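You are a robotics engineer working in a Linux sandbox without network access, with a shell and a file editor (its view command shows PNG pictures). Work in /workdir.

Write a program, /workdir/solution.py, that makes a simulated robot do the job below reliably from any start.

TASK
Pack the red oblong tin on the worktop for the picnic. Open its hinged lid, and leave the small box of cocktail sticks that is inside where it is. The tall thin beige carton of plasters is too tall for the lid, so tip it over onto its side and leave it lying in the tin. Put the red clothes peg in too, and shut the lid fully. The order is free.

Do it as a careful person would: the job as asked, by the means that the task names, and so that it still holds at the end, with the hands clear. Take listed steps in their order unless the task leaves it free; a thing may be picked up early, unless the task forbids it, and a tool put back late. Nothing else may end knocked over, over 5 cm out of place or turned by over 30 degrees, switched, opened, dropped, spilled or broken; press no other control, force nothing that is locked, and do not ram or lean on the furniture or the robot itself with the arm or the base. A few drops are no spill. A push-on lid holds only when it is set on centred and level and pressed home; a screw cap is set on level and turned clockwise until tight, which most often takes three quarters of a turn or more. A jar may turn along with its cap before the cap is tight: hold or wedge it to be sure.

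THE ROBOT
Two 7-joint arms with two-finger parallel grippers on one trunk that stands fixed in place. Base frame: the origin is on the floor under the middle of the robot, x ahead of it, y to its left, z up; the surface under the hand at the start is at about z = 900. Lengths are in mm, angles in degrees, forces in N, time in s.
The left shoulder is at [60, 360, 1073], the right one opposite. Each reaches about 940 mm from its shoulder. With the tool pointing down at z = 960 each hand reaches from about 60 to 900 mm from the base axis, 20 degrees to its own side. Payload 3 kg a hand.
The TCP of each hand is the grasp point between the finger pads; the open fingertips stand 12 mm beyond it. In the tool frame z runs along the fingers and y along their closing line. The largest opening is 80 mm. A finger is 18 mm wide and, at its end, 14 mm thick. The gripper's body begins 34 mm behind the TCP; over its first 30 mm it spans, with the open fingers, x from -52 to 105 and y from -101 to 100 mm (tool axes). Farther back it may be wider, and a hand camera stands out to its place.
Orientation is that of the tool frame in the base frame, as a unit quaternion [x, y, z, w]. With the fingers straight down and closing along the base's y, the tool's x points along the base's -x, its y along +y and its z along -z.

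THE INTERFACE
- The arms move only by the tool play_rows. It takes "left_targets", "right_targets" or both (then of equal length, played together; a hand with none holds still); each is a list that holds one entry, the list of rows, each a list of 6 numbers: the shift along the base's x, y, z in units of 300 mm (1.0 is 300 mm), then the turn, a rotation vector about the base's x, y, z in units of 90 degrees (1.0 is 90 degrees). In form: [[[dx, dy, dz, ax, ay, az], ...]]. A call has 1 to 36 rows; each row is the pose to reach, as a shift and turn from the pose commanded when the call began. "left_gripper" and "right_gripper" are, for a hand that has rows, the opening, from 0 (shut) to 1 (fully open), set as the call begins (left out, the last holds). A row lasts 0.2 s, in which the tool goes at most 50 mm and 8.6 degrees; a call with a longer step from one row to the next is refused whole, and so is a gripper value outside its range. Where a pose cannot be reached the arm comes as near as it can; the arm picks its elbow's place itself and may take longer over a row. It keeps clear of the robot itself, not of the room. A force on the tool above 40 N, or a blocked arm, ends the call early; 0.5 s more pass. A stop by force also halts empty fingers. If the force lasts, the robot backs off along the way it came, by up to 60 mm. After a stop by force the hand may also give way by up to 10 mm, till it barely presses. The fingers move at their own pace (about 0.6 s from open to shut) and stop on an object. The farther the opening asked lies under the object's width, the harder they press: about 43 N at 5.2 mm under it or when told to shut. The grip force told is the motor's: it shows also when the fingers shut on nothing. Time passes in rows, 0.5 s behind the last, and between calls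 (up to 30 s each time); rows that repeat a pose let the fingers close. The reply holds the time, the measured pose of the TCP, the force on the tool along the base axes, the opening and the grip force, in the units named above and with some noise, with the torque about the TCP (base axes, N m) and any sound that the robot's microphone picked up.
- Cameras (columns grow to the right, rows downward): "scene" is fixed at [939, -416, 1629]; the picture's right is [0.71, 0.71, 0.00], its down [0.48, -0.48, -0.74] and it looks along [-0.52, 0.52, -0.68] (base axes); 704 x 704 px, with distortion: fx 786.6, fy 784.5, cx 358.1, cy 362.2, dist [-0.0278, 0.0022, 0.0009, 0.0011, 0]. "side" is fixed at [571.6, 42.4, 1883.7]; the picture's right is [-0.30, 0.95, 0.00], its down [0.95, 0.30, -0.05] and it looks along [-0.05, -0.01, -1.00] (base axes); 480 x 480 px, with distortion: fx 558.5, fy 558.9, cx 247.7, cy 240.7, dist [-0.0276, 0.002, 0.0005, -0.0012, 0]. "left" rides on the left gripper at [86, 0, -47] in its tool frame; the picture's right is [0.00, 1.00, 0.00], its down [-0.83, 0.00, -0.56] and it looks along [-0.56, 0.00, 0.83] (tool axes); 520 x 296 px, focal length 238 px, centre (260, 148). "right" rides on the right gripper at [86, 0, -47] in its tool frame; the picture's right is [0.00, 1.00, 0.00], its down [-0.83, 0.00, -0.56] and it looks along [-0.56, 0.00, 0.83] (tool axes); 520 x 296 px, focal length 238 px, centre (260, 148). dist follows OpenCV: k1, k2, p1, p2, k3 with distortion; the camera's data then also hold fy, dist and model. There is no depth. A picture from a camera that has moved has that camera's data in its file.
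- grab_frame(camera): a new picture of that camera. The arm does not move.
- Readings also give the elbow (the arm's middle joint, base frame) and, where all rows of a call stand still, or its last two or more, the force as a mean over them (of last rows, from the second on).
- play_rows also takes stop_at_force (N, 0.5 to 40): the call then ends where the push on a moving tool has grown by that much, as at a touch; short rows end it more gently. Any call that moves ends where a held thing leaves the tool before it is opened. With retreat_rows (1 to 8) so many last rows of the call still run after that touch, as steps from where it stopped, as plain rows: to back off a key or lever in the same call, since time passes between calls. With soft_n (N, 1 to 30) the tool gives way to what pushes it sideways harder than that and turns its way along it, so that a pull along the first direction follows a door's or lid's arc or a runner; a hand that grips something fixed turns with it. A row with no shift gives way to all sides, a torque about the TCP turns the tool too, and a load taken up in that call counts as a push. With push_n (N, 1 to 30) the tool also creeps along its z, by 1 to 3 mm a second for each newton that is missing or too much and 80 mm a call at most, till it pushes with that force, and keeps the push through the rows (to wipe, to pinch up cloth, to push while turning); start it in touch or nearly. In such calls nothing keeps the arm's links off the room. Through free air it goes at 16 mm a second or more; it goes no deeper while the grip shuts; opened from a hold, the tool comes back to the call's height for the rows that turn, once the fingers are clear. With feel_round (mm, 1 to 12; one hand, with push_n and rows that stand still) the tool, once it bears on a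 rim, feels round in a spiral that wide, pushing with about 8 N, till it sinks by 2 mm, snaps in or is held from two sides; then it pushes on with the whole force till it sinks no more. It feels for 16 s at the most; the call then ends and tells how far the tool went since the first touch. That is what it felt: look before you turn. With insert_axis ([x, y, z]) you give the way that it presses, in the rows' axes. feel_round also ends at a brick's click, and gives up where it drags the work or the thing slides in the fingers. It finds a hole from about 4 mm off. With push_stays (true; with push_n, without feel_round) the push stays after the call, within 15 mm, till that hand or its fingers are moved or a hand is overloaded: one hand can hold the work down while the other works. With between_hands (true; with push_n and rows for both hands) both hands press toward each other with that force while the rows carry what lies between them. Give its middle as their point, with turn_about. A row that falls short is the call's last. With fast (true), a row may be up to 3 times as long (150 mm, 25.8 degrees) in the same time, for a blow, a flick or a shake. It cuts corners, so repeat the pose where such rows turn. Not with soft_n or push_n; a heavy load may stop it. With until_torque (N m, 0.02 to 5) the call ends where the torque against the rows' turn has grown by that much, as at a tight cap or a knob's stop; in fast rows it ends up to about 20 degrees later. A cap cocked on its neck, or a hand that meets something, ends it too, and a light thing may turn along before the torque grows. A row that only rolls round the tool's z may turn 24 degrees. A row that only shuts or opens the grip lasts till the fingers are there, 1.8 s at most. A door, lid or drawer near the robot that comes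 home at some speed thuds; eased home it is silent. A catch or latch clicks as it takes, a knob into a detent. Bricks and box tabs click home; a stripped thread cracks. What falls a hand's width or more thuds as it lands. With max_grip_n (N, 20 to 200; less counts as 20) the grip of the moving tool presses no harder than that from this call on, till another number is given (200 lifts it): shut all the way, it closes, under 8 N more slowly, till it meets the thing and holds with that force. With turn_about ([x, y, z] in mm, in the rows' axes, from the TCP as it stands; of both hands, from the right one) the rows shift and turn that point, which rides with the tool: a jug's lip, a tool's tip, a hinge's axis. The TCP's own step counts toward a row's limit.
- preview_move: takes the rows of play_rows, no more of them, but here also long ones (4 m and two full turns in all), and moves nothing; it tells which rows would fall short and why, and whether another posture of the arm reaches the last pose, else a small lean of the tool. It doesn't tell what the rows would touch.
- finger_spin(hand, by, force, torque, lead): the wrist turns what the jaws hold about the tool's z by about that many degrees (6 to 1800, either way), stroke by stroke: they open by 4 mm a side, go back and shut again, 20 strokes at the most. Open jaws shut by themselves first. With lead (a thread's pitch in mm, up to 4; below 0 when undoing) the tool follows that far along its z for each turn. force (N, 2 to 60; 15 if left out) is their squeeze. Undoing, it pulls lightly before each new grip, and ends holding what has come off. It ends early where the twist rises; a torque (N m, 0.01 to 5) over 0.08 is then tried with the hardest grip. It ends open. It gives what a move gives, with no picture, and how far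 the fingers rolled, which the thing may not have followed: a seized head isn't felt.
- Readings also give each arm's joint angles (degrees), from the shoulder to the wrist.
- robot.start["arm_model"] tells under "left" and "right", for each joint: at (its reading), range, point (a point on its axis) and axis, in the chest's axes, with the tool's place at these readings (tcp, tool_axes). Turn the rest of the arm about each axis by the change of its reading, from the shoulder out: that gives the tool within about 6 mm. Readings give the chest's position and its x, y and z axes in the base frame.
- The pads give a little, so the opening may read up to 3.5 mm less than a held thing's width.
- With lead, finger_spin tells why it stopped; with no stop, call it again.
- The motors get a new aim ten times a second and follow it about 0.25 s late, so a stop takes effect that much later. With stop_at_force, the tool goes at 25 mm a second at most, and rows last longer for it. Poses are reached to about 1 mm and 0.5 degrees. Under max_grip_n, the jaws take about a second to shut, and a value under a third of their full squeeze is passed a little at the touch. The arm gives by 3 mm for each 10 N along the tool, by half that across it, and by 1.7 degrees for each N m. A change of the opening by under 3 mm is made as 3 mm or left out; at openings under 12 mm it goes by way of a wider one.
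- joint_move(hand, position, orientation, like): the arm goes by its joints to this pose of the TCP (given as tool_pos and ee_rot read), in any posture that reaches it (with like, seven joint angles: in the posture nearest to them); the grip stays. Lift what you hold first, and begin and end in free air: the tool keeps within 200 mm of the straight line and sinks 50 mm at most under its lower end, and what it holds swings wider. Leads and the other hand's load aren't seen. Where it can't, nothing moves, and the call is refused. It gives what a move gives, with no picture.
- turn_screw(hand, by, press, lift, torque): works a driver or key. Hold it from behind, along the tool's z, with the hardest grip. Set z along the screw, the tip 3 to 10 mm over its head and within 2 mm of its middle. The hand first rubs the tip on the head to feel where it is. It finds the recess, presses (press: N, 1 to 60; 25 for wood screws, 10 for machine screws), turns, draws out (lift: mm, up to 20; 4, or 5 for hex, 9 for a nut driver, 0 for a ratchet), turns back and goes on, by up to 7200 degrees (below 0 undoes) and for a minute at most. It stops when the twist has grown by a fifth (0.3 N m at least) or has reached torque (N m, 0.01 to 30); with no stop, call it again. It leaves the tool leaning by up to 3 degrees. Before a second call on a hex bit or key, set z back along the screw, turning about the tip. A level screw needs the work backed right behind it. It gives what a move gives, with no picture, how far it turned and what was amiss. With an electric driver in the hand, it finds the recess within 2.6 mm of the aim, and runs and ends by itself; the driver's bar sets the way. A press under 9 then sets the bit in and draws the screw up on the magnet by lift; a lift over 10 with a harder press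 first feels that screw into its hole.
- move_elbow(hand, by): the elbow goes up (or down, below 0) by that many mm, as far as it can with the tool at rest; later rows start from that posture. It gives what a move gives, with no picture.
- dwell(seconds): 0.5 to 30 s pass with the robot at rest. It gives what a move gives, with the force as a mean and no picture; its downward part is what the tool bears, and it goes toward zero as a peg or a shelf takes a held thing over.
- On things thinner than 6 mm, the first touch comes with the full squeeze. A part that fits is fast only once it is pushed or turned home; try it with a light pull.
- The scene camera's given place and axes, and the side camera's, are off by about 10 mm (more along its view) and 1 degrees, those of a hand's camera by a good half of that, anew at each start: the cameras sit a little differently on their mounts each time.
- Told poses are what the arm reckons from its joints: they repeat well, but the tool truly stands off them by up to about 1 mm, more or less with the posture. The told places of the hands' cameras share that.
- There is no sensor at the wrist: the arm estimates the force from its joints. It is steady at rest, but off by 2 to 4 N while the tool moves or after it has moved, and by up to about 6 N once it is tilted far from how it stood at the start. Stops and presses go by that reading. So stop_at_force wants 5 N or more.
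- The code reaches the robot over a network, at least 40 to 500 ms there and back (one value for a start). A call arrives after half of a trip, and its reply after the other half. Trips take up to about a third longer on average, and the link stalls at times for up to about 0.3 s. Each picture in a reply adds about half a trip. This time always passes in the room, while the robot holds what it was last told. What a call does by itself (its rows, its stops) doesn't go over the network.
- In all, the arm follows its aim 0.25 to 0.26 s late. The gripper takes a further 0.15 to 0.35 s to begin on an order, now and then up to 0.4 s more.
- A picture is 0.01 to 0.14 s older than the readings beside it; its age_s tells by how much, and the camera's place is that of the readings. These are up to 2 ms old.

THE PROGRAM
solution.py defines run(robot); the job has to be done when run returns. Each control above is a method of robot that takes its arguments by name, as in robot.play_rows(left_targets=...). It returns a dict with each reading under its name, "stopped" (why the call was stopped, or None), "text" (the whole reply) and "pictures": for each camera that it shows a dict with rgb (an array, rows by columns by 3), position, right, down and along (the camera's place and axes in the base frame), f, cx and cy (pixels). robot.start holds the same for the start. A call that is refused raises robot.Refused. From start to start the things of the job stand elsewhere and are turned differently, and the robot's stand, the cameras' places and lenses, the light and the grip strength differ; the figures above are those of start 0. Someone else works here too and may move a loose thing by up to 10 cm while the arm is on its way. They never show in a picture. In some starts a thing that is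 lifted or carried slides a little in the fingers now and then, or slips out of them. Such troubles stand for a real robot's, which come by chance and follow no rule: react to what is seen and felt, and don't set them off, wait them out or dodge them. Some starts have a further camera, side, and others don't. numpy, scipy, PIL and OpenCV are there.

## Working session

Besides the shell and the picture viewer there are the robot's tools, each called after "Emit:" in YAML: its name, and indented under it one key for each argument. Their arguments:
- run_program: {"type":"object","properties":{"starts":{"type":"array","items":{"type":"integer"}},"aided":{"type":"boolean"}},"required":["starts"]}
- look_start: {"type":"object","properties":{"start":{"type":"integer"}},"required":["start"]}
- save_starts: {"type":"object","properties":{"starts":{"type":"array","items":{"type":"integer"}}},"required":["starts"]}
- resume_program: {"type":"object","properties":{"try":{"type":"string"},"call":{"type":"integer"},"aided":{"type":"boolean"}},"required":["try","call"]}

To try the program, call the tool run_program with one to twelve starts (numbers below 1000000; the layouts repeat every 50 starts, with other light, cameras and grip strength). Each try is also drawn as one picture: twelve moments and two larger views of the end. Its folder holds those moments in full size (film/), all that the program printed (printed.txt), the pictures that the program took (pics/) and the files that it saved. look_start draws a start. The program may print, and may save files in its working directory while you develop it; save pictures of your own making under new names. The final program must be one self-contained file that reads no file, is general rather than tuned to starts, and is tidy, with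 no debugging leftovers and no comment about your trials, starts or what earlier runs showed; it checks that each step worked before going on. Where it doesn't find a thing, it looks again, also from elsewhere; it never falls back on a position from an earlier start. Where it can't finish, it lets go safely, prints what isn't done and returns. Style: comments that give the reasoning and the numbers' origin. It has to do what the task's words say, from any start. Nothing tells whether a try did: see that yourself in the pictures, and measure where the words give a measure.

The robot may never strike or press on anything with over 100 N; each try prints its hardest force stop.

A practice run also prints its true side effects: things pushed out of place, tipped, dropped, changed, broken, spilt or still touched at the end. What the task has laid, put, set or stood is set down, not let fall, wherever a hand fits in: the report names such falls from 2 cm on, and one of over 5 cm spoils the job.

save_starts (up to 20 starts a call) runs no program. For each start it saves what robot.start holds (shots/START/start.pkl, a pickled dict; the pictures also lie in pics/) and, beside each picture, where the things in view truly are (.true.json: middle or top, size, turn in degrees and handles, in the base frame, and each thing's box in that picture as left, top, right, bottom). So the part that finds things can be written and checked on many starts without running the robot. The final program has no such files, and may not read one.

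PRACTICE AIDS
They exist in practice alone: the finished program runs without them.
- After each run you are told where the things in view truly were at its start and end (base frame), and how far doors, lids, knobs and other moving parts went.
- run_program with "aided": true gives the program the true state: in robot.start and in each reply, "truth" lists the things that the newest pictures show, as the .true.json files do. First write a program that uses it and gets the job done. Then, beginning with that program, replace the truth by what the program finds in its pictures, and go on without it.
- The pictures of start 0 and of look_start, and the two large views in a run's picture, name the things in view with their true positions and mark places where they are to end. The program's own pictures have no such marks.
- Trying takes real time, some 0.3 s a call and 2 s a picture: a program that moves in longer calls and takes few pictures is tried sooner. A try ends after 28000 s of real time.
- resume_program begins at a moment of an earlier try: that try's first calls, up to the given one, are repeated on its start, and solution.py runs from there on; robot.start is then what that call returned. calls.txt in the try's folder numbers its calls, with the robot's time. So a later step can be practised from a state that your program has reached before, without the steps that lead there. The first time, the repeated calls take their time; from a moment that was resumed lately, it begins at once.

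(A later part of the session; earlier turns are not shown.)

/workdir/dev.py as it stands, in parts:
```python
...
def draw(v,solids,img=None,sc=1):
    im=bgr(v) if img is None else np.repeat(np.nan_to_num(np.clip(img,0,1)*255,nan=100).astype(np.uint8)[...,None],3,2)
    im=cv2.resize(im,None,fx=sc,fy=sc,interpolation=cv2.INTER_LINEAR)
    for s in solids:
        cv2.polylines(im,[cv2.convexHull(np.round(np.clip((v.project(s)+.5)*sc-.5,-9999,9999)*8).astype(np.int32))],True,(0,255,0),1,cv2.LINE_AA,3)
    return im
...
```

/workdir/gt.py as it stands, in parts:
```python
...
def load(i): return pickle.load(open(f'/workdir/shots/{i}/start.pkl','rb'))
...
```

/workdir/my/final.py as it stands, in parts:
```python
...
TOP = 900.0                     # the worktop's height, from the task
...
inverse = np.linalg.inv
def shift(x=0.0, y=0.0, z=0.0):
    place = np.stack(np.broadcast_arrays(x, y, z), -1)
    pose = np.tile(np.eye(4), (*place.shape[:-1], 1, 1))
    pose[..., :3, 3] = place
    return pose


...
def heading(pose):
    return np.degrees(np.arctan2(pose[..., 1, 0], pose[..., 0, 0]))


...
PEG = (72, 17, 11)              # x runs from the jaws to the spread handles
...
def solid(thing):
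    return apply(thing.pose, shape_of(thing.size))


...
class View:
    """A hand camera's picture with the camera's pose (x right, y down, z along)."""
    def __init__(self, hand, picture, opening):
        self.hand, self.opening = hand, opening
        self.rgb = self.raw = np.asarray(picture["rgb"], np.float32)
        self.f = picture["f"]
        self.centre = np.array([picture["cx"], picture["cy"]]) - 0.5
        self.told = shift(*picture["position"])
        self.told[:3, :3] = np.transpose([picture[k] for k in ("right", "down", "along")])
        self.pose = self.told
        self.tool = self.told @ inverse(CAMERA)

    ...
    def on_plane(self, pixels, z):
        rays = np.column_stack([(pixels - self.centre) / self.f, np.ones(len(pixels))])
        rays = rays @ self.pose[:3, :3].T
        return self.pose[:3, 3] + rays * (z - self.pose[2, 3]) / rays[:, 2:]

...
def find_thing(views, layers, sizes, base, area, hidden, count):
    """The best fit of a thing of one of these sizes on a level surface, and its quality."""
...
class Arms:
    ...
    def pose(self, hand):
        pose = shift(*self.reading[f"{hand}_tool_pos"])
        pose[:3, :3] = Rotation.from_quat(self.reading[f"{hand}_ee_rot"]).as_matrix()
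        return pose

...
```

Emit:
run_program:
  starts: [240,241,242,243,244,245,246,247,248,249,251,252]

```text
start 240: the program ran to its end; ended at 323 s after 137 calls; force stops 0; side effects: none; picture: runs/038_start240/film.png
truly, at the start (base frame, mm): crackers tin lid middle [626.0, 33.0, 985.0], turned to -0.0 degrees (shut 0.0, open 105.0); fabric plasters box middle [723.0, 221.0, 955.0], turned -124.0 degrees; clothes peg middle [723.0, -115.0, 905.0], turned 65.0 degrees; crackers tin middle [626.0, 34.0, 940.0], turned 8.0 degrees; clothes peg jaw middle [730.0, -120.0, 905.0], turned to -0.0 degrees (shut 0.0, open 17.0)
truly, at the end (base frame, mm): crackers tin lid middle [626.0, 29.0, 985.0], turned to -0.0 degrees (shut 0.0, open 105.0); fabric plasters box middle [589.0, 25.0, 939.0], turned -39.0 degrees; clothes peg middle [647.0, 27.0, 909.0], turned -78.0 degrees; crackers tin middle [626.0, 30.0, 940.0], turned 8.0 degrees
truly, parts that move: crackers tin lid turns from 0 (shut) to 105 (open) degrees: -0 at the start, -0 to 105 on the way, -0 at the end; clothes peg jaw turns from 0 (shut) to 17 (open) degrees: -0 at the start, -0 to -0 on the way, -0 at the end; linen top drawer slides from 0 (shut) to 380 (open) mm: 0 at the start, 0 to 0 on the way, 0 at the end; coffee mill drawer slides from 0 (shut) to 75 (open) mm: -0 at the start, -0 to -0 on the way, -0 at the end; baking drawer slides from 0 (shut) to 380 (open) mm: 0 at the start, 0 to 0 on the way, 0 at the end; milk frother button slides from 0 (shut) to 3 (open) mm: -0 at the start, -0 to -0 on the way, -0 at the end; tub drawer slides from 0 (shut) to 380 (open) mm: 0 at the start, 0 to 0 on the way, 0 at the end; linen second drawer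 slides from 0 (shut) to 380 (open) mm: 0 at the start, 0 to 0 on the way, 0 at the end

start 241: the program ran to its end; ended at 301 s after 132 calls; force stops 0; side effects: none; picture: runs/038_start241/film.png
truly, at the start (base frame, mm): crackers tin lid middle [568.0, -165.0, 985.0], turned to -0.0 degrees (shut 0.0, open 105.0); fabric plasters box middle [559.0, 393.0, 955.0], turned -107.0 degrees; clothes peg middle [555.0, -414.0, 905.0], turned 99.0 degrees; crackers tin middle [567.0, -165.0, 940.0], turned 82.0 degrees; clothes peg jaw middle [563.0, -413.0, 905.0], turned to -0.0 degrees (shut 0.0, open 17.0); milk jug middle [840.0, 202.0, 955.0], turned 130.0 degrees; egg middle [824.0, -348.0, 931.0], turned 0.0 degrees; egg middle [824.0, -400.0, 931.0], turned 0.0 degrees; egg middle [824.0, -452.0, 931.0], turned 0.0 degrees; juice glass middle [840.0, -220.0, 945.0], turned 0.0 degrees; orange half middle [860.0, 10.0, 929.0], turned 0.0 degrees; egg middle [876.0, -348.0, 931.0], turned 0.0 degrees; egg tray middle [850.0, -400.0, 921.0], turned -90.0 degrees; egg middle [876.0, -400.0, 931.0], turned 0.0 degrees
truly, at the end (base frame, mm): crackers tin lid middle [571.0, -166.0, 985.0], turned to -0.0 degrees (shut 0.0, open 105.0); fabric plasters box middle [565.0, -202.0, 939.0], turned 22.0 degrees; clothes peg middle [590.0, -148.0, 909.0], turned -7.0 degrees; crackers tin middle [570.0, -166.0, 940.0], turned 82.0 degrees
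truly, parts that move: crackers tin lid turns from 0 (shut) to 105 (open) degrees: -0 at the start, -0 to 105 on the way, -0 at the end; clothes peg jaw turns from 0 (shut) to 17 (open) degrees: -0 at the start, -0 to -0 on the way, -0 at the end; coffee mill crank turns from 0 (shut) to 360 (open) degrees: 0 at the start, 0 to 0 on the way, 0 at the end; citrus press lever turns from -75 (shut) to 0 (open) degrees: -75 at the start, -75 to -75 on the way, -75 at the end; egg boiler switch turns from 0 (shut) to 30 (open) degrees: -0 at the start, -0 to -0 on the way, -0 at the end; baking drawer slides from 0 (shut) to 380 (open) mm: 0 at the start, 0 to 0 on the way, 0 at the end; linen top drawer slides from 0 (shut) to 380 (open) mm: 0 at the start, 0 to 0 on the way, 0 at the end; coffee mill drawer slides from 0 (shut) to 75 (open) mm: -0 at the start, -0 to -0 on the way, -0 at the end

start 242: the program ran to its end; ended at 420 s after 168 calls; force stops 0; side effects: none; picture: runs/038_start242/film.png
truly, at the start (base frame, mm): crackers tin lid middle [591.0, -72.0, 985.0], turned to -0.0 degrees (shut 0.0, open 105.0); fabric plasters box middle [718.0, 79.0, 955.0], turned -3.0 degrees; clothes peg middle [589.0, -492.0, 905.0], turned -152.0 degrees; crackers tin middle [591.0, -73.0, 940.0], turned 171.0 degrees; clothes peg jaw middle [586.0, -484.0, 905.0], turned to -0.0 degrees (shut 0.0, open 17.0)
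truly, at the end (base frame, mm): crackers tin lid middle [590.0, -74.0, 985.0], turned to -0.0 degrees (shut 0.0, open 105.0); fabric plasters box middle [624.0, -82.0, 939.0], turned -69.0 degrees; crackers tin top [590.0, -74.0, 904.0], turned 170.0 degrees; clothes peg middle [570.0, -66.0, 909.0], turned 84.0 degrees; crackers tin middle [590.0, -74.0, 940.0], turned 170.0 degrees
truly, parts that move: crackers tin lid turns from 0 (shut) to 105 (open) degrees: -0 at the start, -0 to 103.9 on the way, -0 at the end; clothes peg jaw turns from 0 (shut) to 17 (open) degrees: -0 at the start, -0 to -0 on the way, -0 at the end; coffee mill crank turns from 0 (shut) to 360 (open) degrees: 0 at the start, 0 to 0 on the way, 0 at the end; citrus press lever turns from -75 (shut) to 0 (open) degrees: -75 at the start, -75 to -75 on the way, -75 at the end; egg boiler switch turns from 0 (shut) to 30 (open) degrees: -0 at the start, -0 to -0 on the way, -0 at the end; linen top drawer slides from 0 (shut) to 380 (open) mm: 0 at the start, 0 to 0 on the way, 0 at the end; coffee mill drawer slides from 0 (shut) to 75 (open) mm: -0 at the start, -0 to -0 on the way, -0 at the end; linen second drawer slides from 0 (shut) to 380 (open) mm: 0 at the start, 0 to 0 on the way, 0 at the end
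Looking again: the peg isn't in the fingers as it should be.

start 243: the program ran to its end; ended at 417 s after 150 calls; force stops 0; side effects: none; picture: runs/038_start243/film.png
truly, at the start (base frame, mm): crackers tin lid middle [637.0, -236.0, 985.0], turned to -0.0 degrees (shut 0.0, open 105.0); fabric plasters box middle [695.0, 315.0, 955.0], turned -140.0 degrees; clothes peg middle [654.0, -500.0, 905.0], turned 88.0 degrees; crackers tin middle [637.0, -237.0, 940.0], turned 175.0 degrees
truly, at the end (base frame, mm): crackers tin lid middle [638.0, -232.0, 985.0], turned to -0.0 degrees (shut 0.0, open 105.0); fabric plasters box middle [674.0, -235.0, 939.0], turned 116.0 degrees; crackers tin top [638.0, -232.0, 904.0], turned 176.0 degrees; clothes peg middle [625.0, -217.0, 909.0], turned -93.0 degrees; crackers tin middle [638.0, -232.0, 940.0], turned 176.0 degrees
truly, parts that move: crackers tin lid turns from 0 (shut) to 105 (open) degrees: -0 at the start, -0 to 104.1 on the way, -0 at the end; clothes peg jaw turns from 0 (shut) to 17 (open) degrees: -0 at the start, -0 to -0 on the way, -0 at the end; coffee mill crank turns from 0 (shut) to 360 (open) degrees: 0 at the start, 0 to 0 on the way, 0 at the end; citrus press lever turns from -75 (shut) to 0 (open) degrees: -75 at the start, -75 to -75 on the way, -75 at the end; egg boiler switch turns from 0 (shut) to 30 (open) degrees: -0 at the start, -0 to -0 on the way, -0 at the end; baking drawer slides from 0 (shut) to 380 (open) mm: 0 at the start, 0 to 0 on the way, 0 at the end; milk frother button slides from 0 (shut) to 3 (open) mm: -0 at the start, -0 to -0 on the way, -0 at the end; linen top drawer slides from 0 (shut) to 380 (open) mm: 0 at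 the start, 0 to 0 on the way, 0 at the end
Looking again: the peg isn't in the fingers as it should be.

start 244: the program ran to its end; ended at 331 s after 132 calls; force stops 0; side effects: none; picture: runs/038_start244/film.png
truly, at the start (base frame, mm): crackers tin lid middle [636.0, -69.0, 985.0], turned to -0.0 degrees (shut 0.0, open 105.0); fabric plasters box middle [529.0, 127.0, 955.0], turned 48.0 degrees; clothes peg middle [624.0, -469.0, 905.0], turned 18.0 degrees; crackers tin middle [636.0, -69.0, 940.0], turned -138.0 degrees; milk jug middle [840.0, 202.0, 955.0], turned 130.0 degrees; clothes peg jaw middle [625.0, -477.0, 905.0], turned to -0.0 degrees (shut 0.0, open 17.0); yellow mug middle [826.0, 408.0, 948.0], turned 150.0 degrees
truly, at the end (base frame, mm): crackers tin lid middle [632.0, -65.0, 985.0], turned to -0.0 degrees (shut 0.0, open 105.0); fabric plasters box middle [660.0, -42.0, 939.0], turned -178.0 degrees; crackers tin top [633.0, -66.0, 904.0], turned -137.0 degrees; clothes peg middle [616.0, -75.0, 909.0], turned 140.0 degrees; crackers tin middle [633.0, -66.0, 940.0], turned -137.0 degrees
truly, parts that move: crackers tin lid turns from 0 (shut) to 105 (open) degrees: -0 at the start, -0 to 104.5 on the way, -0 at the end; clothes peg jaw turns from 0 (shut) to 17 (open) degrees: -0 at the start, -0 to -0 on the way, -0 at the end; coffee mill crank turns from 0 (shut) to 360 (open) degrees: 0 at the start, 0 to 0 on the way, 0 at the end; citrus press lever turns from -75 (shut) to 0 (open) degrees: -75 at the start, -75 to -75 on the way, -75 at the end; egg boiler switch turns from 0 (shut) to 30 (open) degrees: -0 at the start, -0 to -0 on the way, -0 at the end; linen top drawer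 slides from 0 (shut) to 380 (open) mm: 0 at the start, 0 to 0 on the way, 0 at the end; baking drawer slides from 0 (shut) to 380 (open) mm: 0 at the start, 0 to 0 on the way, 0 at the end; coffee mill drawer slides from 0 (shut) to 75 (open) mm: -0 at the start, -0 to -0 on the way, -0 at the end

start 245: the program ran to its end; ended at 313 s after 134 calls; force stops 0; side effects: none; picture: runs/038_start245/film.png
truly, at the start (base frame, mm): crackers tin lid middle [586.0, -102.0, 985.0], turned to -0.0 degrees (shut 0.0, open 105.0); fabric plasters box middle [606.0, 134.0, 955.0], turned 63.0 degrees; clothes peg middle [651.0, -384.0, 905.0], turned 106.0 degrees; crackers tin middle [585.0, -102.0, 940.0], turned 60.0 degrees; milk jug middle [840.0, 202.0, 955.0], turned 130.0 degrees
truly, at the end (base frame, mm): crackers tin lid middle [590.0, -105.0, 985.0], turned to -0.0 degrees (shut 0.0, open 105.0); fabric plasters box middle [572.0, -136.0, 939.0], turned 165.0 degrees; clothes peg middle [614.0, -97.0, 909.0], turned -24.0 degrees; crackers tin middle [589.0, -105.0, 940.0], turned 59.0 degrees
truly, parts that move: crackers tin lid turns from 0 (shut) to 105 (open) degrees: -0 at the start, -0 to 104.7 on the way, -0 at the end; clothes peg jaw turns from 0 (shut) to 17 (open) degrees: -0 at the start, -0 to -0 on the way, -0 at the end; egg boiler switch turns from 0 (shut) to 30 (open) degrees: -0 at the start, -0 to -0 on the way, -0 at the end; coffee mill drawer slides from 0 (shut) to 75 (open) mm: -0 at the start, -0 to -0 on the way, -0 at the end; linen top drawer slides from 0 (shut) to 380 (open) mm: 0 at the start, 0 to 0 on the way, 0 at the end

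start 246: the program ran to its end; ended at 339 s after 132 calls; force stops 0; side effects: none; picture: runs/038_start246/film.png
truly, at the start (base frame, mm): crackers tin lid middle [641.0, 22.0, 985.0], turned to -0.0 degrees (shut 0.0, open 105.0); fabric plasters box middle [659.0, 372.0, 955.0], turned 44.0 degrees; clothes peg middle [578.0, -239.0, 905.0], turned 47.0 degrees; crackers tin middle [642.0, 22.0, 940.0], turned -57.0 degrees
truly, at the end (base frame, mm): crackers tin lid middle [640.0, 21.0, 985.0], turned to -0.0 degrees (shut 0.0, open 105.0); fabric plasters box middle [621.0, 51.0, 939.0], turned 71.0 degrees; clothes peg middle [640.0, 1.0, 909.0], turned 40.0 degrees; crackers tin middle [640.0, 21.0, 940.0], turned -57.0 degrees
truly, parts that move: crackers tin lid turns from 0 (shut) to 105 (open) degrees: -0 at the start, -0 to 104.9 on the way, -0 at the end; clothes peg jaw turns from 0 (shut) to 17 (open) degrees: -0 at the start, -0 to -0 on the way, -0 at the end; linen top drawer slides from 0 (shut) to 380 (open) mm: 0 at the start, 0 to 0 on the way, 0 at the end; linen second drawer slides from 0 (shut) to 380 (open) mm: 0 at the start, 0 to 0 on the way, 0 at the end

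start 247: the program ran to its end; ended at 420 s after 147 calls; force stops 0; side effects: none; picture: runs/038_start247/film.png
truly, at the start (base frame, mm): crackers tin lid middle [742.0, -153.0, 985.0], turned to -0.0 degrees (shut 0.0, open 105.0); fabric plasters box middle [602.0, 234.0, 955.0], turned -118.0 degrees; clothes peg middle [577.0, -334.0, 905.0], turned -119.0 degrees; crackers tin middle [742.0, -152.0, 940.0], turned -5.0 degrees; clothes peg jaw middle [570.0, -329.0, 905.0], turned to -0.0 degrees (shut 0.0, open 17.0)
truly, at the end (base frame, mm): crackers tin lid middle [743.0, -157.0, 985.0], turned to -0.0 degrees (shut 0.0, open 105.0); fabric plasters box middle [755.0, -158.0, 939.0], turned -65.0 degrees; clothes peg middle [735.0, -159.0, 909.0], turned -92.0 degrees; crackers tin middle [743.0, -156.0, 940.0], turned -5.0 degrees
truly, parts that move: crackers tin lid turns from 0 (shut) to 105 (open) degrees: -0 at the start, -0 to 105 on the way, -0 at the end; clothes peg jaw turns from 0 (shut) to 17 (open) degrees: -0 at the start, -0 to -0 on the way, -0 at the end; baking drawer slides from 0 (shut) to 380 (open) mm: 0 at the start, 0 to 0 on the way, 0 at the end; egg boiler switch turns from 0 (shut) to 30 (open) degrees: -0 at the start, -0 to -0 on the way, -0 at the end; egg boiler lid turns from 0 (shut) to 92 (open) degrees: -0 at the start, -0 to -0 on the way, -0 at the end; linen top drawer slides from 0 (shut) to 380 (open) mm: 0 at the start, 0 to 0 on the way, 0 at the end; coffee mill crank turns from 0 (shut) to 360 (open) degrees: 0 at the start, 0 to 0 on the way, 0 at the end; coffee mill drawer slides from 0 (shut) to 75 (open) mm: -0 at the start, -0 to -0 on the way, -0 at the end

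start 248: the program ran to its end; ended at 345 s after 138 calls; force stops 0; side effects: none; picture: runs/038_start248/film.png
truly, at the start (base frame, mm): crackers tin lid middle [583.0, 18.0, 985.0], turned to -0.0 degrees (shut 0.0, open 105.0); fabric plasters box middle [603.0, 275.0, 955.0], turned -77.0 degrees; clothes peg middle [721.0, -191.0, 905.0], turned -171.0 degrees; crackers tin middle [583.0, 18.0, 940.0], turned 46.0 degrees
truly, at the end (base frame, mm): crackers tin lid middle [585.0, 14.0, 985.0], turned to -0.0 degrees (shut 0.0, open 105.0); fabric plasters box middle [561.0, -11.0, 939.0], turned -71.0 degrees; crackers tin top [585.0, 15.0, 904.0], turned 46.0 degrees; clothes peg middle [601.0, 26.0, 909.0], turned -39.0 degrees; crackers tin middle [585.0, 15.0, 940.0], turned 46.0 degrees
truly, parts that move: crackers tin lid turns from 0 (shut) to 105 (open) degrees: -0 at the start, -0 to 105 on the way, -0 at the end; clothes peg jaw turns from 0 (shut) to 17 (open) degrees: -0 at the start, -0 to -0 on the way, -0 at the end; coffee mill drawer slides from 0 (shut) to 75 (open) mm: -0 at the start, -0 to -0 on the way, -0 at the end; egg boiler switch turns from 0 (shut) to 30 (open) degrees: -0 at the start, -0 to -0 on the way, -0 at the end; linen top drawer slides from 0 (shut) to 380 (open) mm: 0 at the start, 0 to 0 on the way, 0 at the end

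start 249: the program ran to its end; ended at 326 s after 135 calls; force stops 0; side effects: none; picture: runs/038_start249/film.png
truly, at the start (base frame, mm): crackers tin lid middle [607.0, 9.0, 985.0], turned to -0.0 degrees (shut 0.0, open 105.0); fabric plasters box middle [525.0, 357.0, 955.0], turned -95.0 degrees; clothes peg middle [607.0, -415.0, 905.0], turned -3.0 degrees; crackers tin middle [607.0, 8.0, 940.0], turned 147.0 degrees
truly, at the end (base frame, mm): crackers tin lid middle [608.0, 11.0, 985.0], turned to -0.0 degrees (shut 0.0, open 105.0); fabric plasters box middle [637.0, -9.0, 939.0], turned 89.0 degrees; clothes peg middle [598.0, 35.0, 909.0], turned 60.0 degrees; crackers tin middle [608.0, 10.0, 940.0], turned 146.0 degrees
truly, parts that move: crackers tin lid turns from 0 (shut) to 105 (open) degrees: -0 at the start, -0 to 105 on the way, -0 at the end; clothes peg jaw turns from 0 (shut) to 17 (open) degrees: -0 at the start, -0 to -0 on the way, -0 at the end; coffee mill crank turns from 0 (shut) to 360 (open) degrees: 0 at the start, 0 to 0 on the way, 0 at the end; baking drawer slides from 0 (shut) to 380 (open) mm: 0 at the start, 0 to 0 on the way, 0 at the end; coffee mill drawer slides from 0 (shut) to 75 (open) mm: -0 at the start, -0 to -0 on the way, -0 at the end; egg boiler switch turns from 0 (shut) to 30 (open) degrees: -0 at the start, -0 to -0 on the way, -0 at the end

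start 251: the program ran to its end; ended at 327 s after 134 calls; force stops 0; side effects: none; picture: runs/038_start251/film.png
truly, at the start (base frame, mm): crackers tin lid middle [702.0, 23.0, 985.0], turned to -0.0 degrees (shut 0.0, open 105.0); fabric plasters box middle [697.0, 380.0, 955.0], turned -98.0 degrees; clothes peg middle [740.0, -244.0, 905.0], turned 20.0 degrees; crackers tin middle [703.0, 23.0, 940.0], turned -85.0 degrees; clothes peg jaw middle [741.0, -252.0, 905.0], turned to -0.0 degrees (shut 0.0, open 17.0); juice glass middle [840.0, -170.0, 945.0], turned 0.0 degrees; egg middle [824.0, -298.0, 931.0], turned 0.0 degrees; egg middle [824.0, -350.0, 931.0], turned 0.0 degrees
truly, at the end (base frame, mm): crackers tin lid middle [699.0, 22.0, 985.0], turned to -0.0 degrees (shut 0.0, open 105.0); fabric plasters box middle [693.0, 58.0, 939.0], turned -126.0 degrees; clothes peg middle [695.0, 5.0, 909.0], turned -169.0 degrees; crackers tin middle [699.0, 22.0, 940.0], turned -85.0 degrees
truly, parts that move: crackers tin lid turns from 0 (shut) to 105 (open) degrees: -0 at the start, -0 to 104.1 on the way, -0 at the end; clothes peg jaw turns from 0 (shut) to 17 (open) degrees: -0 at the start, -0 to -0 on the way, -0 at the end; coffee mill crank turns from 0 (shut) to 360 (open) degrees: 0 at the start, 0 to 0 on the way, 0 at the end; coffee mill drawer slides from 0 (shut) to 75 (open) mm: -0 at the start, -0 to -0 on the way, -0 at the end; egg boiler switch turns from 0 (shut) to 30 (open) degrees: -0 at the start, -0 to -0 on the way, -0 at the end; linen top drawer slides from 0 (shut) to 380 (open) mm: 0 at the start, 0 to 0 on the way, 0 at the end; baking drawer slides from 0 (shut) to 380 (open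) mm: 0 at the start, 0 to 0 on the way, 0 at the end; milk frother button slides from 0 (shut) to 3 (open) mm: -0 at the start, -0 to -0 on the way, -0 at the end

start 252: the program ran to its end; ended at 578 s after 237 calls; force stops 0; side effects: none; picture: runs/038_start252/film.png
truly, at the start (base frame, mm): crackers tin lid middle [626.0, -15.0, 985.0], turned to -0.0 degrees (shut 0.0, open 105.0); fabric plasters box middle [649.0, 372.0, 955.0], turned -113.0 degrees; clothes peg middle [618.0, -165.0, 905.0], turned -28.0 degrees; crackers tin middle [626.0, -14.0, 940.0], turned -6.0 degrees; clothes peg jaw middle [613.0, -172.0, 905.0], turned to -0.0 degrees (shut 0.0, open 17.0); milk jug middle [840.0, 252.0, 955.0], turned 130.0 degrees
truly, at the end (base frame, mm): crackers tin lid middle [625.0, -18.0, 985.0], turned to -0.0 degrees (shut 0.0, open 105.0); fabric plasters box middle [590.0, -15.0, 939.0], turned 99.0 degrees; clothes peg middle [645.0, -23.0, 909.0], turned -91.0 degrees; crackers tin middle [625.0, -17.0, 940.0], turned -6.0 degrees
truly, parts that move: crackers tin lid turns from 0 (shut) to 105 (open) degrees: -0 at the start, -0 to 105 on the way, -0 at the end; clothes peg jaw turns from 0 (shut) to 17 (open) degrees: -0 at the start, -0 to -0 on the way, -0 at the end; coffee mill crank turns from 0 (shut) to 360 (open) degrees: 0 at the start, 0 to 0 on the way, 0 at the end; coffee mill drawer slides from 0 (shut) to 75 (open) mm: -0 at the start, -0 to -0 on the way, -0 at the end; egg boiler switch turns from 0 (shut) to 30 (open) degrees: -0 at the start, -0 to -0 on the way, -0 at the end; baking drawer slides from 0 (shut) to 380 (open) mm: 0 at the start, 0 to 0 on the way, 0 at the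 end; milk frother button slides from 0 (shut) to 3 (open) mm: -0 at the start, -0 to -0 on the way, -0 at the end; hot water dispenser button slides from 0 (shut) to 3 (open) mm: -0 at the start, -0 to -0 on the way, -0 at the end
Looking again: the left hand met something or lost what it held.
Looking again: the peg isn't in the fingers as it should be.
```

```bash
cd /workdir; cat > t54.py <<'E'
import glob, sys, json, re
from PIL import Image, ImageDraw
def sheet(runs,out):
    ims=[]
    for r in runs:
        ps=sorted(glob.glob(f'runs/{r}/pics/*.png'))
        ps=[p for p in ps if not p.split('/')[-1].startswith('000')]
        a=Image.open(ps[-2]).convert('RGB'); w,h=a.size; a=a.crop((w//2-130,h//2-130,w//2+130,h//2+130))
        f=Image.open(sorted(glob.glob(f'runs/{r}/film/*.png'))[-1]).convert('RGB'); w,h=f.size
        f=f.crop((w//5,h//4,w-w//5,h)).resize((208,260))
        im=Image.new('RGB',(468,260)); im.paste(a,(0,0)); im.paste(f,(260,0)); ImageDraw.Draw(im).text((4,4),r,fill=(255,255,0)); ims.append(im)
    S=Image.new('RGB',(468*3,260*((len(ims)+2)//3)))
    for i,im in enumerate(ims): S.paste(im,(468*(i%3),260*(i//3)))
    S.save(out)
sheet(sorted(p.split('/')[-1] for p in glob.glob(f'runs/{sys.argv[1]}_*')),'my/ends.png')
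E
python3 t54.py 038; for k in 242 243 252; do echo == $k; awk '{printf "%s:%s:%s ", $1,$2,substr($4,1,1)}' runs/038_start$k/calls.txt | cut -c1-2500; echo; ls runs/038_start$k/pics/*.png | xargs -n1 basename | tr '\n' ' '; echo; done
```

```text
== 242
1:2.0:p 2:4.4:p 3:4.5:g 4:6.9:p 5:7.0:g 6:10.4:p 7:11.2:p 8:11.3:g 9:14.9:p 10:15.0:g 11:19.6:p 12:20.4:p 13:24.2:p 14:24.3:g 15:26.7:p 16:26.8:g 17:30.2:p 18:30.3:g 19:33.9:p 20:34.0:g 21:64.1:p 22:68.7:p 23:70.9:p 24:71.7:p 25:71.7:g 26:75.3:p 27:76.5:p 28:80.3:p 29:81.7:p 30:82.8:p 31:87.4:p 32:92.0:p 33:92.8:p 34:96.0:p 35:96.1:g 36:97.9:p 37:100.8:p 38:104.4:p 39:104.5:g 40:106.7:p 41:107.9:p 42:113.2:p 43:114.4:p 44:116.3:p 45:116.4:g 46:120.0:p 47:121.4:p 48:125.2:p 49:127.7:p 50:131.2:p 51:132.4:p 52:135.5:p 53:135.6:g 54:138.2:p 55:138.3:g 56:141.7:p 57:141.8:g 58:145.4:p 59:145.5:g 60:150.2:p 61:150.9:p 62:154.7:p 63:154.8:g 64:157.3:p 65:157.4:g 66:160.8:p 67:160.9:g 68:164.6:p 69:165.3:p 70:165.4:g 71:200.1:p 72:200.9:p 73:201.0:p 74:203.2:p 75:204.4:p 76:204.5:g 77:208.0:p 78:209.4:p 79:213.1:p 80:214.7:p 81:216.6:p 82:221.2:p 83:225.7:p 84:228.9:p 85:233.5:p 86:234.9:p 87:235.0:g 88:236.9:p 89:239.5:p 90:243.0:p 91:243.1:g 92:246.7:p 93:251.4:p 94:253.6:p 95:253.7:p 96:257.3:p 97:258.1:p 98:258.1:g 99:259.2:p 100:262.0:p 101:265.2:p 102:271.5:p 103:273.4:p 104:276.0:p 105:278.0:p 106:282.4:p 107:282.4:p 108:286.2:p 109:286.3:g 110:288.8:p 111:291.4:p 112:296.1:p 113:298.1:p 114:300.5:p 115:300.6:g 116:304.1:p 117:307.7:p 118:307.8:p 119:311.8:p 120:313.7:p 121:313.8:g 122:317.4:p 123:318.8:p 124:322.1:p 125:323.8:p 126:325.5:p 127:328.7:p 128:329.4:p 129:329.5:g 130:334.4:p 131:335.2:p 132:337.8:p 133:341.4:p 134:343.1:p 135:345.7:p 136:345.8:g 137:347.4:p 138:352.3:p 139:353.3:p 140:353.4:g 141:357.1:p 142:358.3:p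 143:362.3:p 144:363.7:p 145:365.5:p 146:370.0:p 147:371.6:p 148:371.7:g 149:376.6:p 150:377.4:p 151:379.9:p 152:383.5:p 153:384.6:p 154:387.1:p 155:387.2:g 156:392.5:p 157:392.6:p 158:395.8:p 159:396.0:g 160:398.2:p 161:401.0:p 162:407.2:p 163:411.9:p 164:413.2:p 165:414.4:p 166:415.4:p 167:419.5:p 168:420.3:p 

000_left.png 000_right.png 000_scene.png 000_side.png 003_left.png 006_left.png 009_left.png 012_left.png 017_right.png 020_right.png 022_right.png 025_right.png 032_right.png 046_right.png 052_right.png 059_right.png 070_right.png 072_right.png 074_right.png 077_right.png 082_left.png 084_left.png 086_left.png 090_left.png 097_right.png 110_right.png 115_right.png 123_left.png 136_right.png 142_right.png 149_left.png 158_left.png 166_left.png 170_left.png 179_left.png 187_left.png 191_right.png 
== 243
1:2.0:p 2:4.5:p 3:4.6:g 4:7.1:p 5:7.2:g 6:10.6:p 7:10.7:g 8:14.4:p 9:14.5:g 10:19.2:p 11:20.0:p 12:23.6:p 13:23.8:g 14:26.2:p 15:26.3:g 16:29.8:p 17:29.9:g 18:33.6:p 19:33.7:g 20:68.4:p 21:69.2:p 22:69.3:p 23:73.8:p 24:74.8:p 25:74.9:g 26:78.5:p 27:79.8:p 28:83.4:p 29:85.0:p 30:86.1:p 31:90.7:p 32:93.0:p 33:96.3:p 34:96.4:g 35:98.3:p 36:100.9:p 37:104.5:p 38:104.6:g 39:108.8:p 40:112.4:p 41:112.6:p 42:116.2:p 43:117.7:p 44:117.8:g 45:119.1:p 46:121.7:p 47:124.4:p 48:130.6:p 49:132.5:p 50:135.1:p 51:137.1:p 52:137.8:p 53:138.7:p 54:138.8:g 55:140.8:p 56:143.6:p 57:148.3:p 58:150.3:p 59:152.6:p 60:152.7:g 61:156.8:p 62:158.1:p 63:161.7:p 64:163.3:p 65:163.4:g 66:167.8:p 67:169.2:p 68:172.2:p 69:175.0:p 70:178.7:p 71:180.1:p 72:184.7:p 73:185.9:p 74:186.1:g 75:188.7:p 76:188.8:g 77:192.3:p 78:192.4:g 79:196.0:p 80:196.2:g 81:200.8:p 82:201.7:p 83:205.5:p 84:205.6:g 85:208.2:p 86:208.3:g 87:211.8:p 88:211.9:g 89:215.6:p 90:215.7:g 91:243.8:p 92:243.9:g 93:263.2:p 94:264.4:p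 95:266.4:j 96:291.0:p 97:293.2:p 98:294.4:p 99:294.5:g 100:298.1:p 101:299.4:p 102:302.4:p 103:303.8:p 104:306.9:p 105:311.7:p 106:316.3:p 107:317.4:p 108:320.6:p 109:320.7:g 110:325.7:p 111:326.7:p 112:329.1:p 113:332.6:p 114:333.7:p 115:335.3:p 116:335.4:g 117:336.9:p 118:342.1:p 119:345.0:p 120:346.4:p 121:346.5:g 122:350.2:p 123:351.7:p 124:355.1:p 125:356.5:p 126:358.8:p 127:363.4:p 128:368.1:p 129:370.7:p 130:372.3:p 131:372.4:g 132:377.4:p 133:378.6:p 134:381.2:p 135:384.8:p 136:385.9:p 137:387.7:p 138:387.8:g 139:389.1:p 140:393.7:p 141:395.8:p 142:395.9:g 143:397.4:p 144:400.2:p 145:406.4:p 146:410.9:p 147:412.2:p 148:413.4:p 149:414.5:p 150:417.3:p 

000_left.png 000_right.png 000_scene.png 000_side.png 003_left.png 006_left.png 008_left.png 011_left.png 016_right.png 019_right.png 021_right.png 024_right.png 032_left.png 045_left.png 050_left.png 057_right.png 070_right.png 077_right.png 083_right.png 094_right.png 097_right.png 099_right.png 101_right.png 106_left.png 108_left.png 111_left.png 113_left.png 116_left.png 125_right.png 136_right.png 144_right.png 150_right.png 161_right.png 169_right.png 173_right.png 
== 252
1:2.7:p 2:5.1:p 3:5.1:g 4:7.5:p 5:7.6:g 6:11.0:p 7:11.0:g 8:14.6:p 9:15.4:p 10:15.4:g 11:20.1:p 12:20.9:p 13:24.6:p 14:24.7:g 15:27.1:p 16:27.1:g 17:30.5:p 18:30.6:g 19:34.1:p 20:34.2:g 21:68.8:p 22:69.5:p 23:69.6:p 24:73.9:p 25:74.7:p 26:74.7:g 27:78.2:p 28:79.4:p 29:83.1:p 30:84.5:p 31:86.7:p 32:88.7:p 33:90.9:p 34:92.6:p 35:93.4:p 36:93.4:g 37:96.0:p 38:96.0:g 39:99.6:p 40:99.6:g 41:103.2:p 42:103.3:g 43:107.9:p 44:108.6:p 45:112.4:p 46:112.4:g 47:114.8:p 48:114.9:g 49:118.2:p 50:118.3:g 51:121.9:p 52:121.9:g 53:156.5:p 54:157.3:p 55:157.3:p 56:160.2:p 57:161.4:p 58:161.4:g 59:165.1:p 60:166.2:p 61:169.0:p 62:170.5:p 63:173.2:p 64:178.0:p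 65:181.7:p 66:185.3:p 67:185.4:g 68:187.1:p 69:189.5:p 70:193.0:p 71:193.1:g 72:205.2:p 73:209.8:p 74:210.9:p 75:211.0:p 76:215.7:p 77:217.2:p 78:217.2:g 79:220.8:p 80:222.0:p 81:225.9:p 82:227.3:p 83:229.3:p 84:233.8:p 85:237.8:p 86:242.4:p 87:245.8:p 88:245.9:g 89:247.7:p 90:250.2:p 91:253.8:p 92:253.8:g 93:255.2:p 94:259.8:p 95:261.9:p 96:263.8:j 97:265.8:p 98:265.8:p 99:270.0:p 100:271.1:p 101:271.2:g 102:274.7:p 103:276.0:p 104:281.4:p 105:284.3:p 106:287.9:p 107:289.1:p 108:291.0:p 109:291.1:g 110:293.6:p 111:293.6:g 112:297.0:p 113:297.0:g 114:300.6:p 115:300.7:g 116:305.3:p 117:306.0:p 118:309.8:p 119:309.8:g 120:312.4:p 121:312.4:g 122:315.8:p 123:315.9:g 124:319.5:p 125:319.5:g 126:349.6:p 127:352.1:p 128:353.3:p 129:353.4:g 130:356.9:p 131:358.0:p 132:361.8:p 133:363.1:p 134:364.1:p 135:367.5:p 136:369.9:p 137:370.0:g 138:371.8:p 139:374.3:p 140:377.7:p 141:377.7:g 142:379.7:p 143:380.8:p 144:385.4:p 145:387.6:p 146:388.7:p 147:388.8:g 148:392.2:p 149:393.6:p 150:397.1:p 151:398.5:p 152:399.6:p 153:404.3:p 154:406.5:p 155:408.2:p 156:408.3:g 157:410.1:p 158:412.8:p 159:416.4:p 160:416.4:g 161:417.7:p 162:420.8:p 163:422.7:j 164:424.6:p 165:428.6:p 166:429.4:p 167:429.4:g 168:430.4:p 169:433.2:p 170:436.1:p 171:442.2:p 172:444.2:p 173:446.7:p 174:448.5:p 175:449.4:p 176:450.1:p 177:450.9:p 178:450.9:g 179:452.3:p 180:454.9:p 181:459.3:p 182:461.1:p 183:463.1:p 184:463.9:p 185:463.9:g 186:468.9:p 187:468.9:p 188:472.9:p 189:474.1:p 190:474.1:g 191:477.6:p 192:479.0:p 193:482.3:p 194:483.9:p 195:485.9:p 196:490.6:p 197:494.2:p 198:495.6:p 199:495.6:g 200:500.4:p 201:501.1:p 202:503.7:p 203:507.2:p 204:508.2:p 205:510.6:p 206:510.6:g 207:511.6:p 208:515.2:p 209:516.2:p 210:516.2:g 211:519.8:p 212:521.2:p 213:524.9:p 214:526.5:p 215:528.3:p 216:531.4:p 217:533.0:p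 218:533.0:g 219:537.9:p 220:538.6:p 221:541.0:p 2

000_left.png 000_right.png 000_scene.png 000_side.png 004_left.png 006_left.png 009_left.png 012_left.png 017_right.png 020_right.png 022_right.png 025_right.png 033_left.png 046_left.png 049_left.png 051_left.png 054_left.png 059_right.png 061_right.png 063_right.png 066_right.png 073_left.png 084_left.png 089_left.png 098_right.png 110_right.png 114_right.png 125_left.png 134_left.png 136_left.png 138_left.png 141_left.png 145_right.png 147_right.png 149_right.png 152_right.png 157_right.png 166_right.png 170_right.png 176_right.png 186_right.png 191_right.png 198_left.png 210_left.png 217_left.png 223_right.png 233_right.png 240_right.png 244_right.png 253_right.png 260_right.png 265_left.png 
```

View /workdir/my/ends.png

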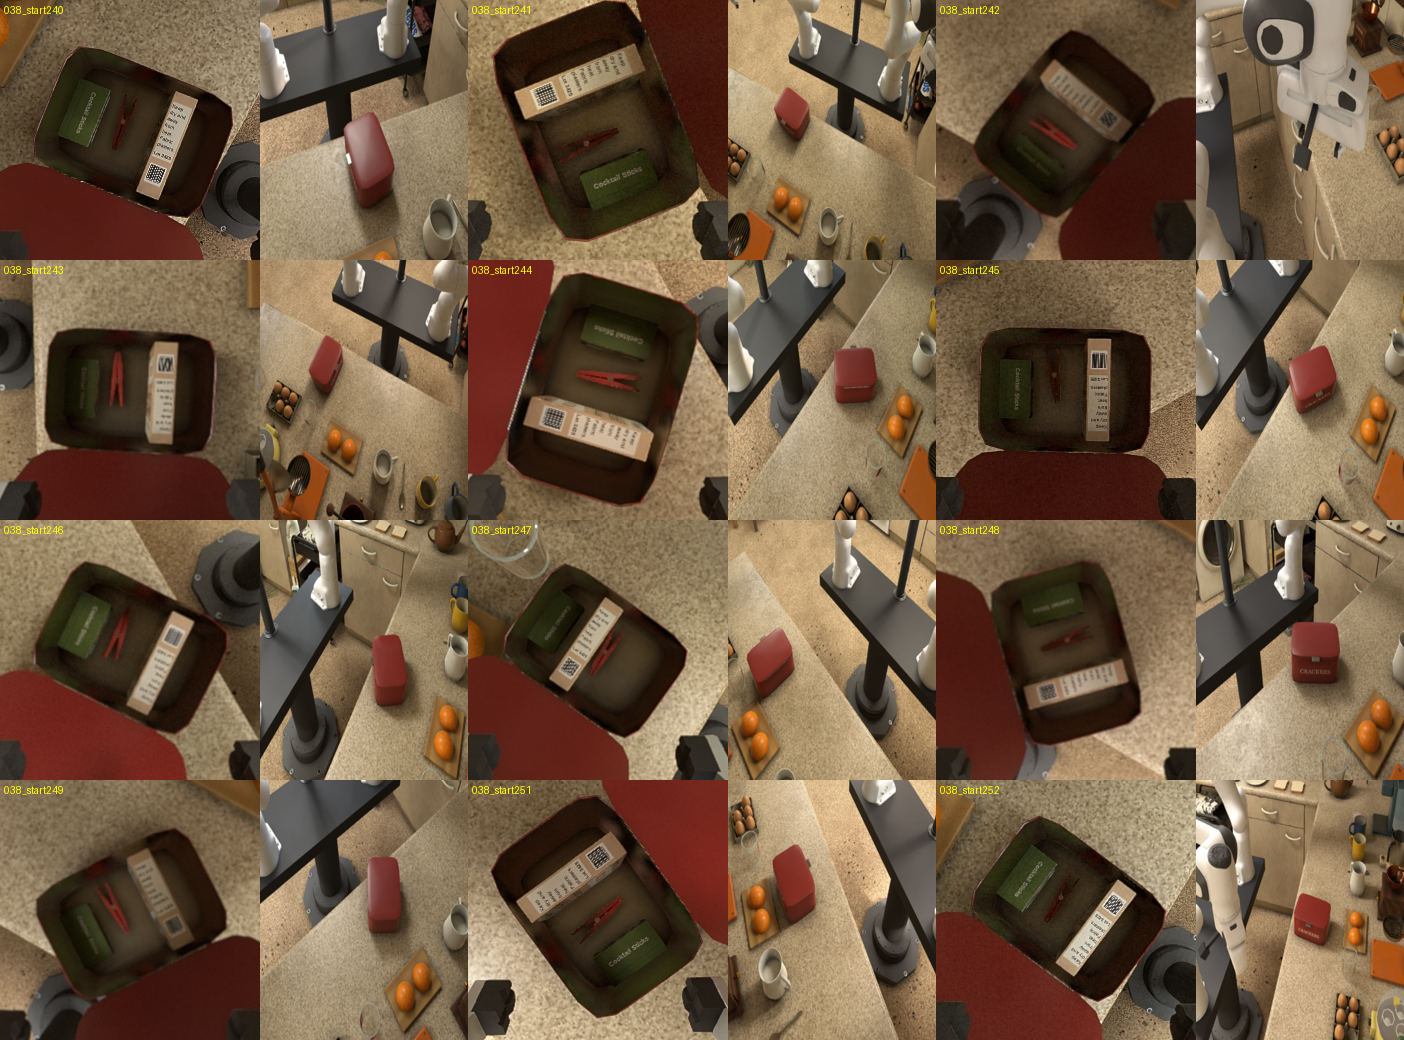

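```bash
cd /workdir; cat > t55.py <<'E'
from dev import *
from PIL import Image
def view(p):
    j=json.load(open(p.replace('.png','.json')))
    pic=dict(rgb=np.array(Image.open(p).convert('RGB')),**{k:j[k] for k in ('position','right','down','along','f','cx','cy')})
    return View(p.split('_')[-1][:-4],pic,80)
ims=[]
for r,names in (('038_start242',['059_right','097_right']),('038_start243',['083_right','125_right']),('038_start252',['125_left','157_right'])):
    for n in names:
        v=view(f'runs/{r}/pics/{n}.png')
        c=v.on_plane(np.array([[260.,148.]]),TOP)[0]
        t,q=find_thing([v],red_layers,[PEG],TOP,(shift(*c[:2]),(200,200)),[],5)
        print(r,n,'tool',v.tool[:3,3],'axis',v.tool[:3,2],'peg',t.pose[:2,3],round(heading(t.pose),1),round(q,2),'grip in peg frame',(inverse(t.pose)@v.tool@shift(z=70))[:3,3],round(heading(inverse(t.pose)@v.tool)))
        ims.append(draw(v,[solid(t)]))
sheet(ims,2)
E
python3 t55.py
```

```text
038_start242 059_right tool [ 613.93 -475.64  982.26] axis [-0.3  -0.16 -0.94] peg [ 591.55 -488.67] -152.0 0.73 grip in peg frame [-2.17 -0.66 10.89] 0
038_start242 097_right tool [ 593.22 -543.16  982.06] axis [-0.33 -0.09 -0.94] peg [ 568.91 -551.65] -164.6 0.73 grip in peg frame [-2.   -1.41 10.69] 0
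038_start243 083_right tool [ 657.9  -559.37  978.61] axis [ 0.02  0.44 -0.9 ] peg [ 656.81 -500.45] 89.6 0.44 grip in peg frame [-28.41  -2.68  10.11] 179
038_start243 125_right tool [ 686.2  -473.32  978.4 ] axis [ 0.2  0.4 -0.9] peg [ 713.49 -409.81] 65.1 0.67 grip in peg frame [-38.01  -3.13  10.19] 179
038_start252 125_left tool [ 627.04 -147.18  980.94] axis [-0.15 -0.3  -0.94] peg [ 616.01 -165.6 ] -28.4 0.6 grip in peg frame [ 1.4  -2.17  9.55] -90
038_start252 157_right tool [ 685.15 -150.92  984.24] axis [ 0.  0. -1.] peg [ 685.66 -155.13] -56.0 0.69 grip in peg frame [-3.97  2.11  8.74] 0
```

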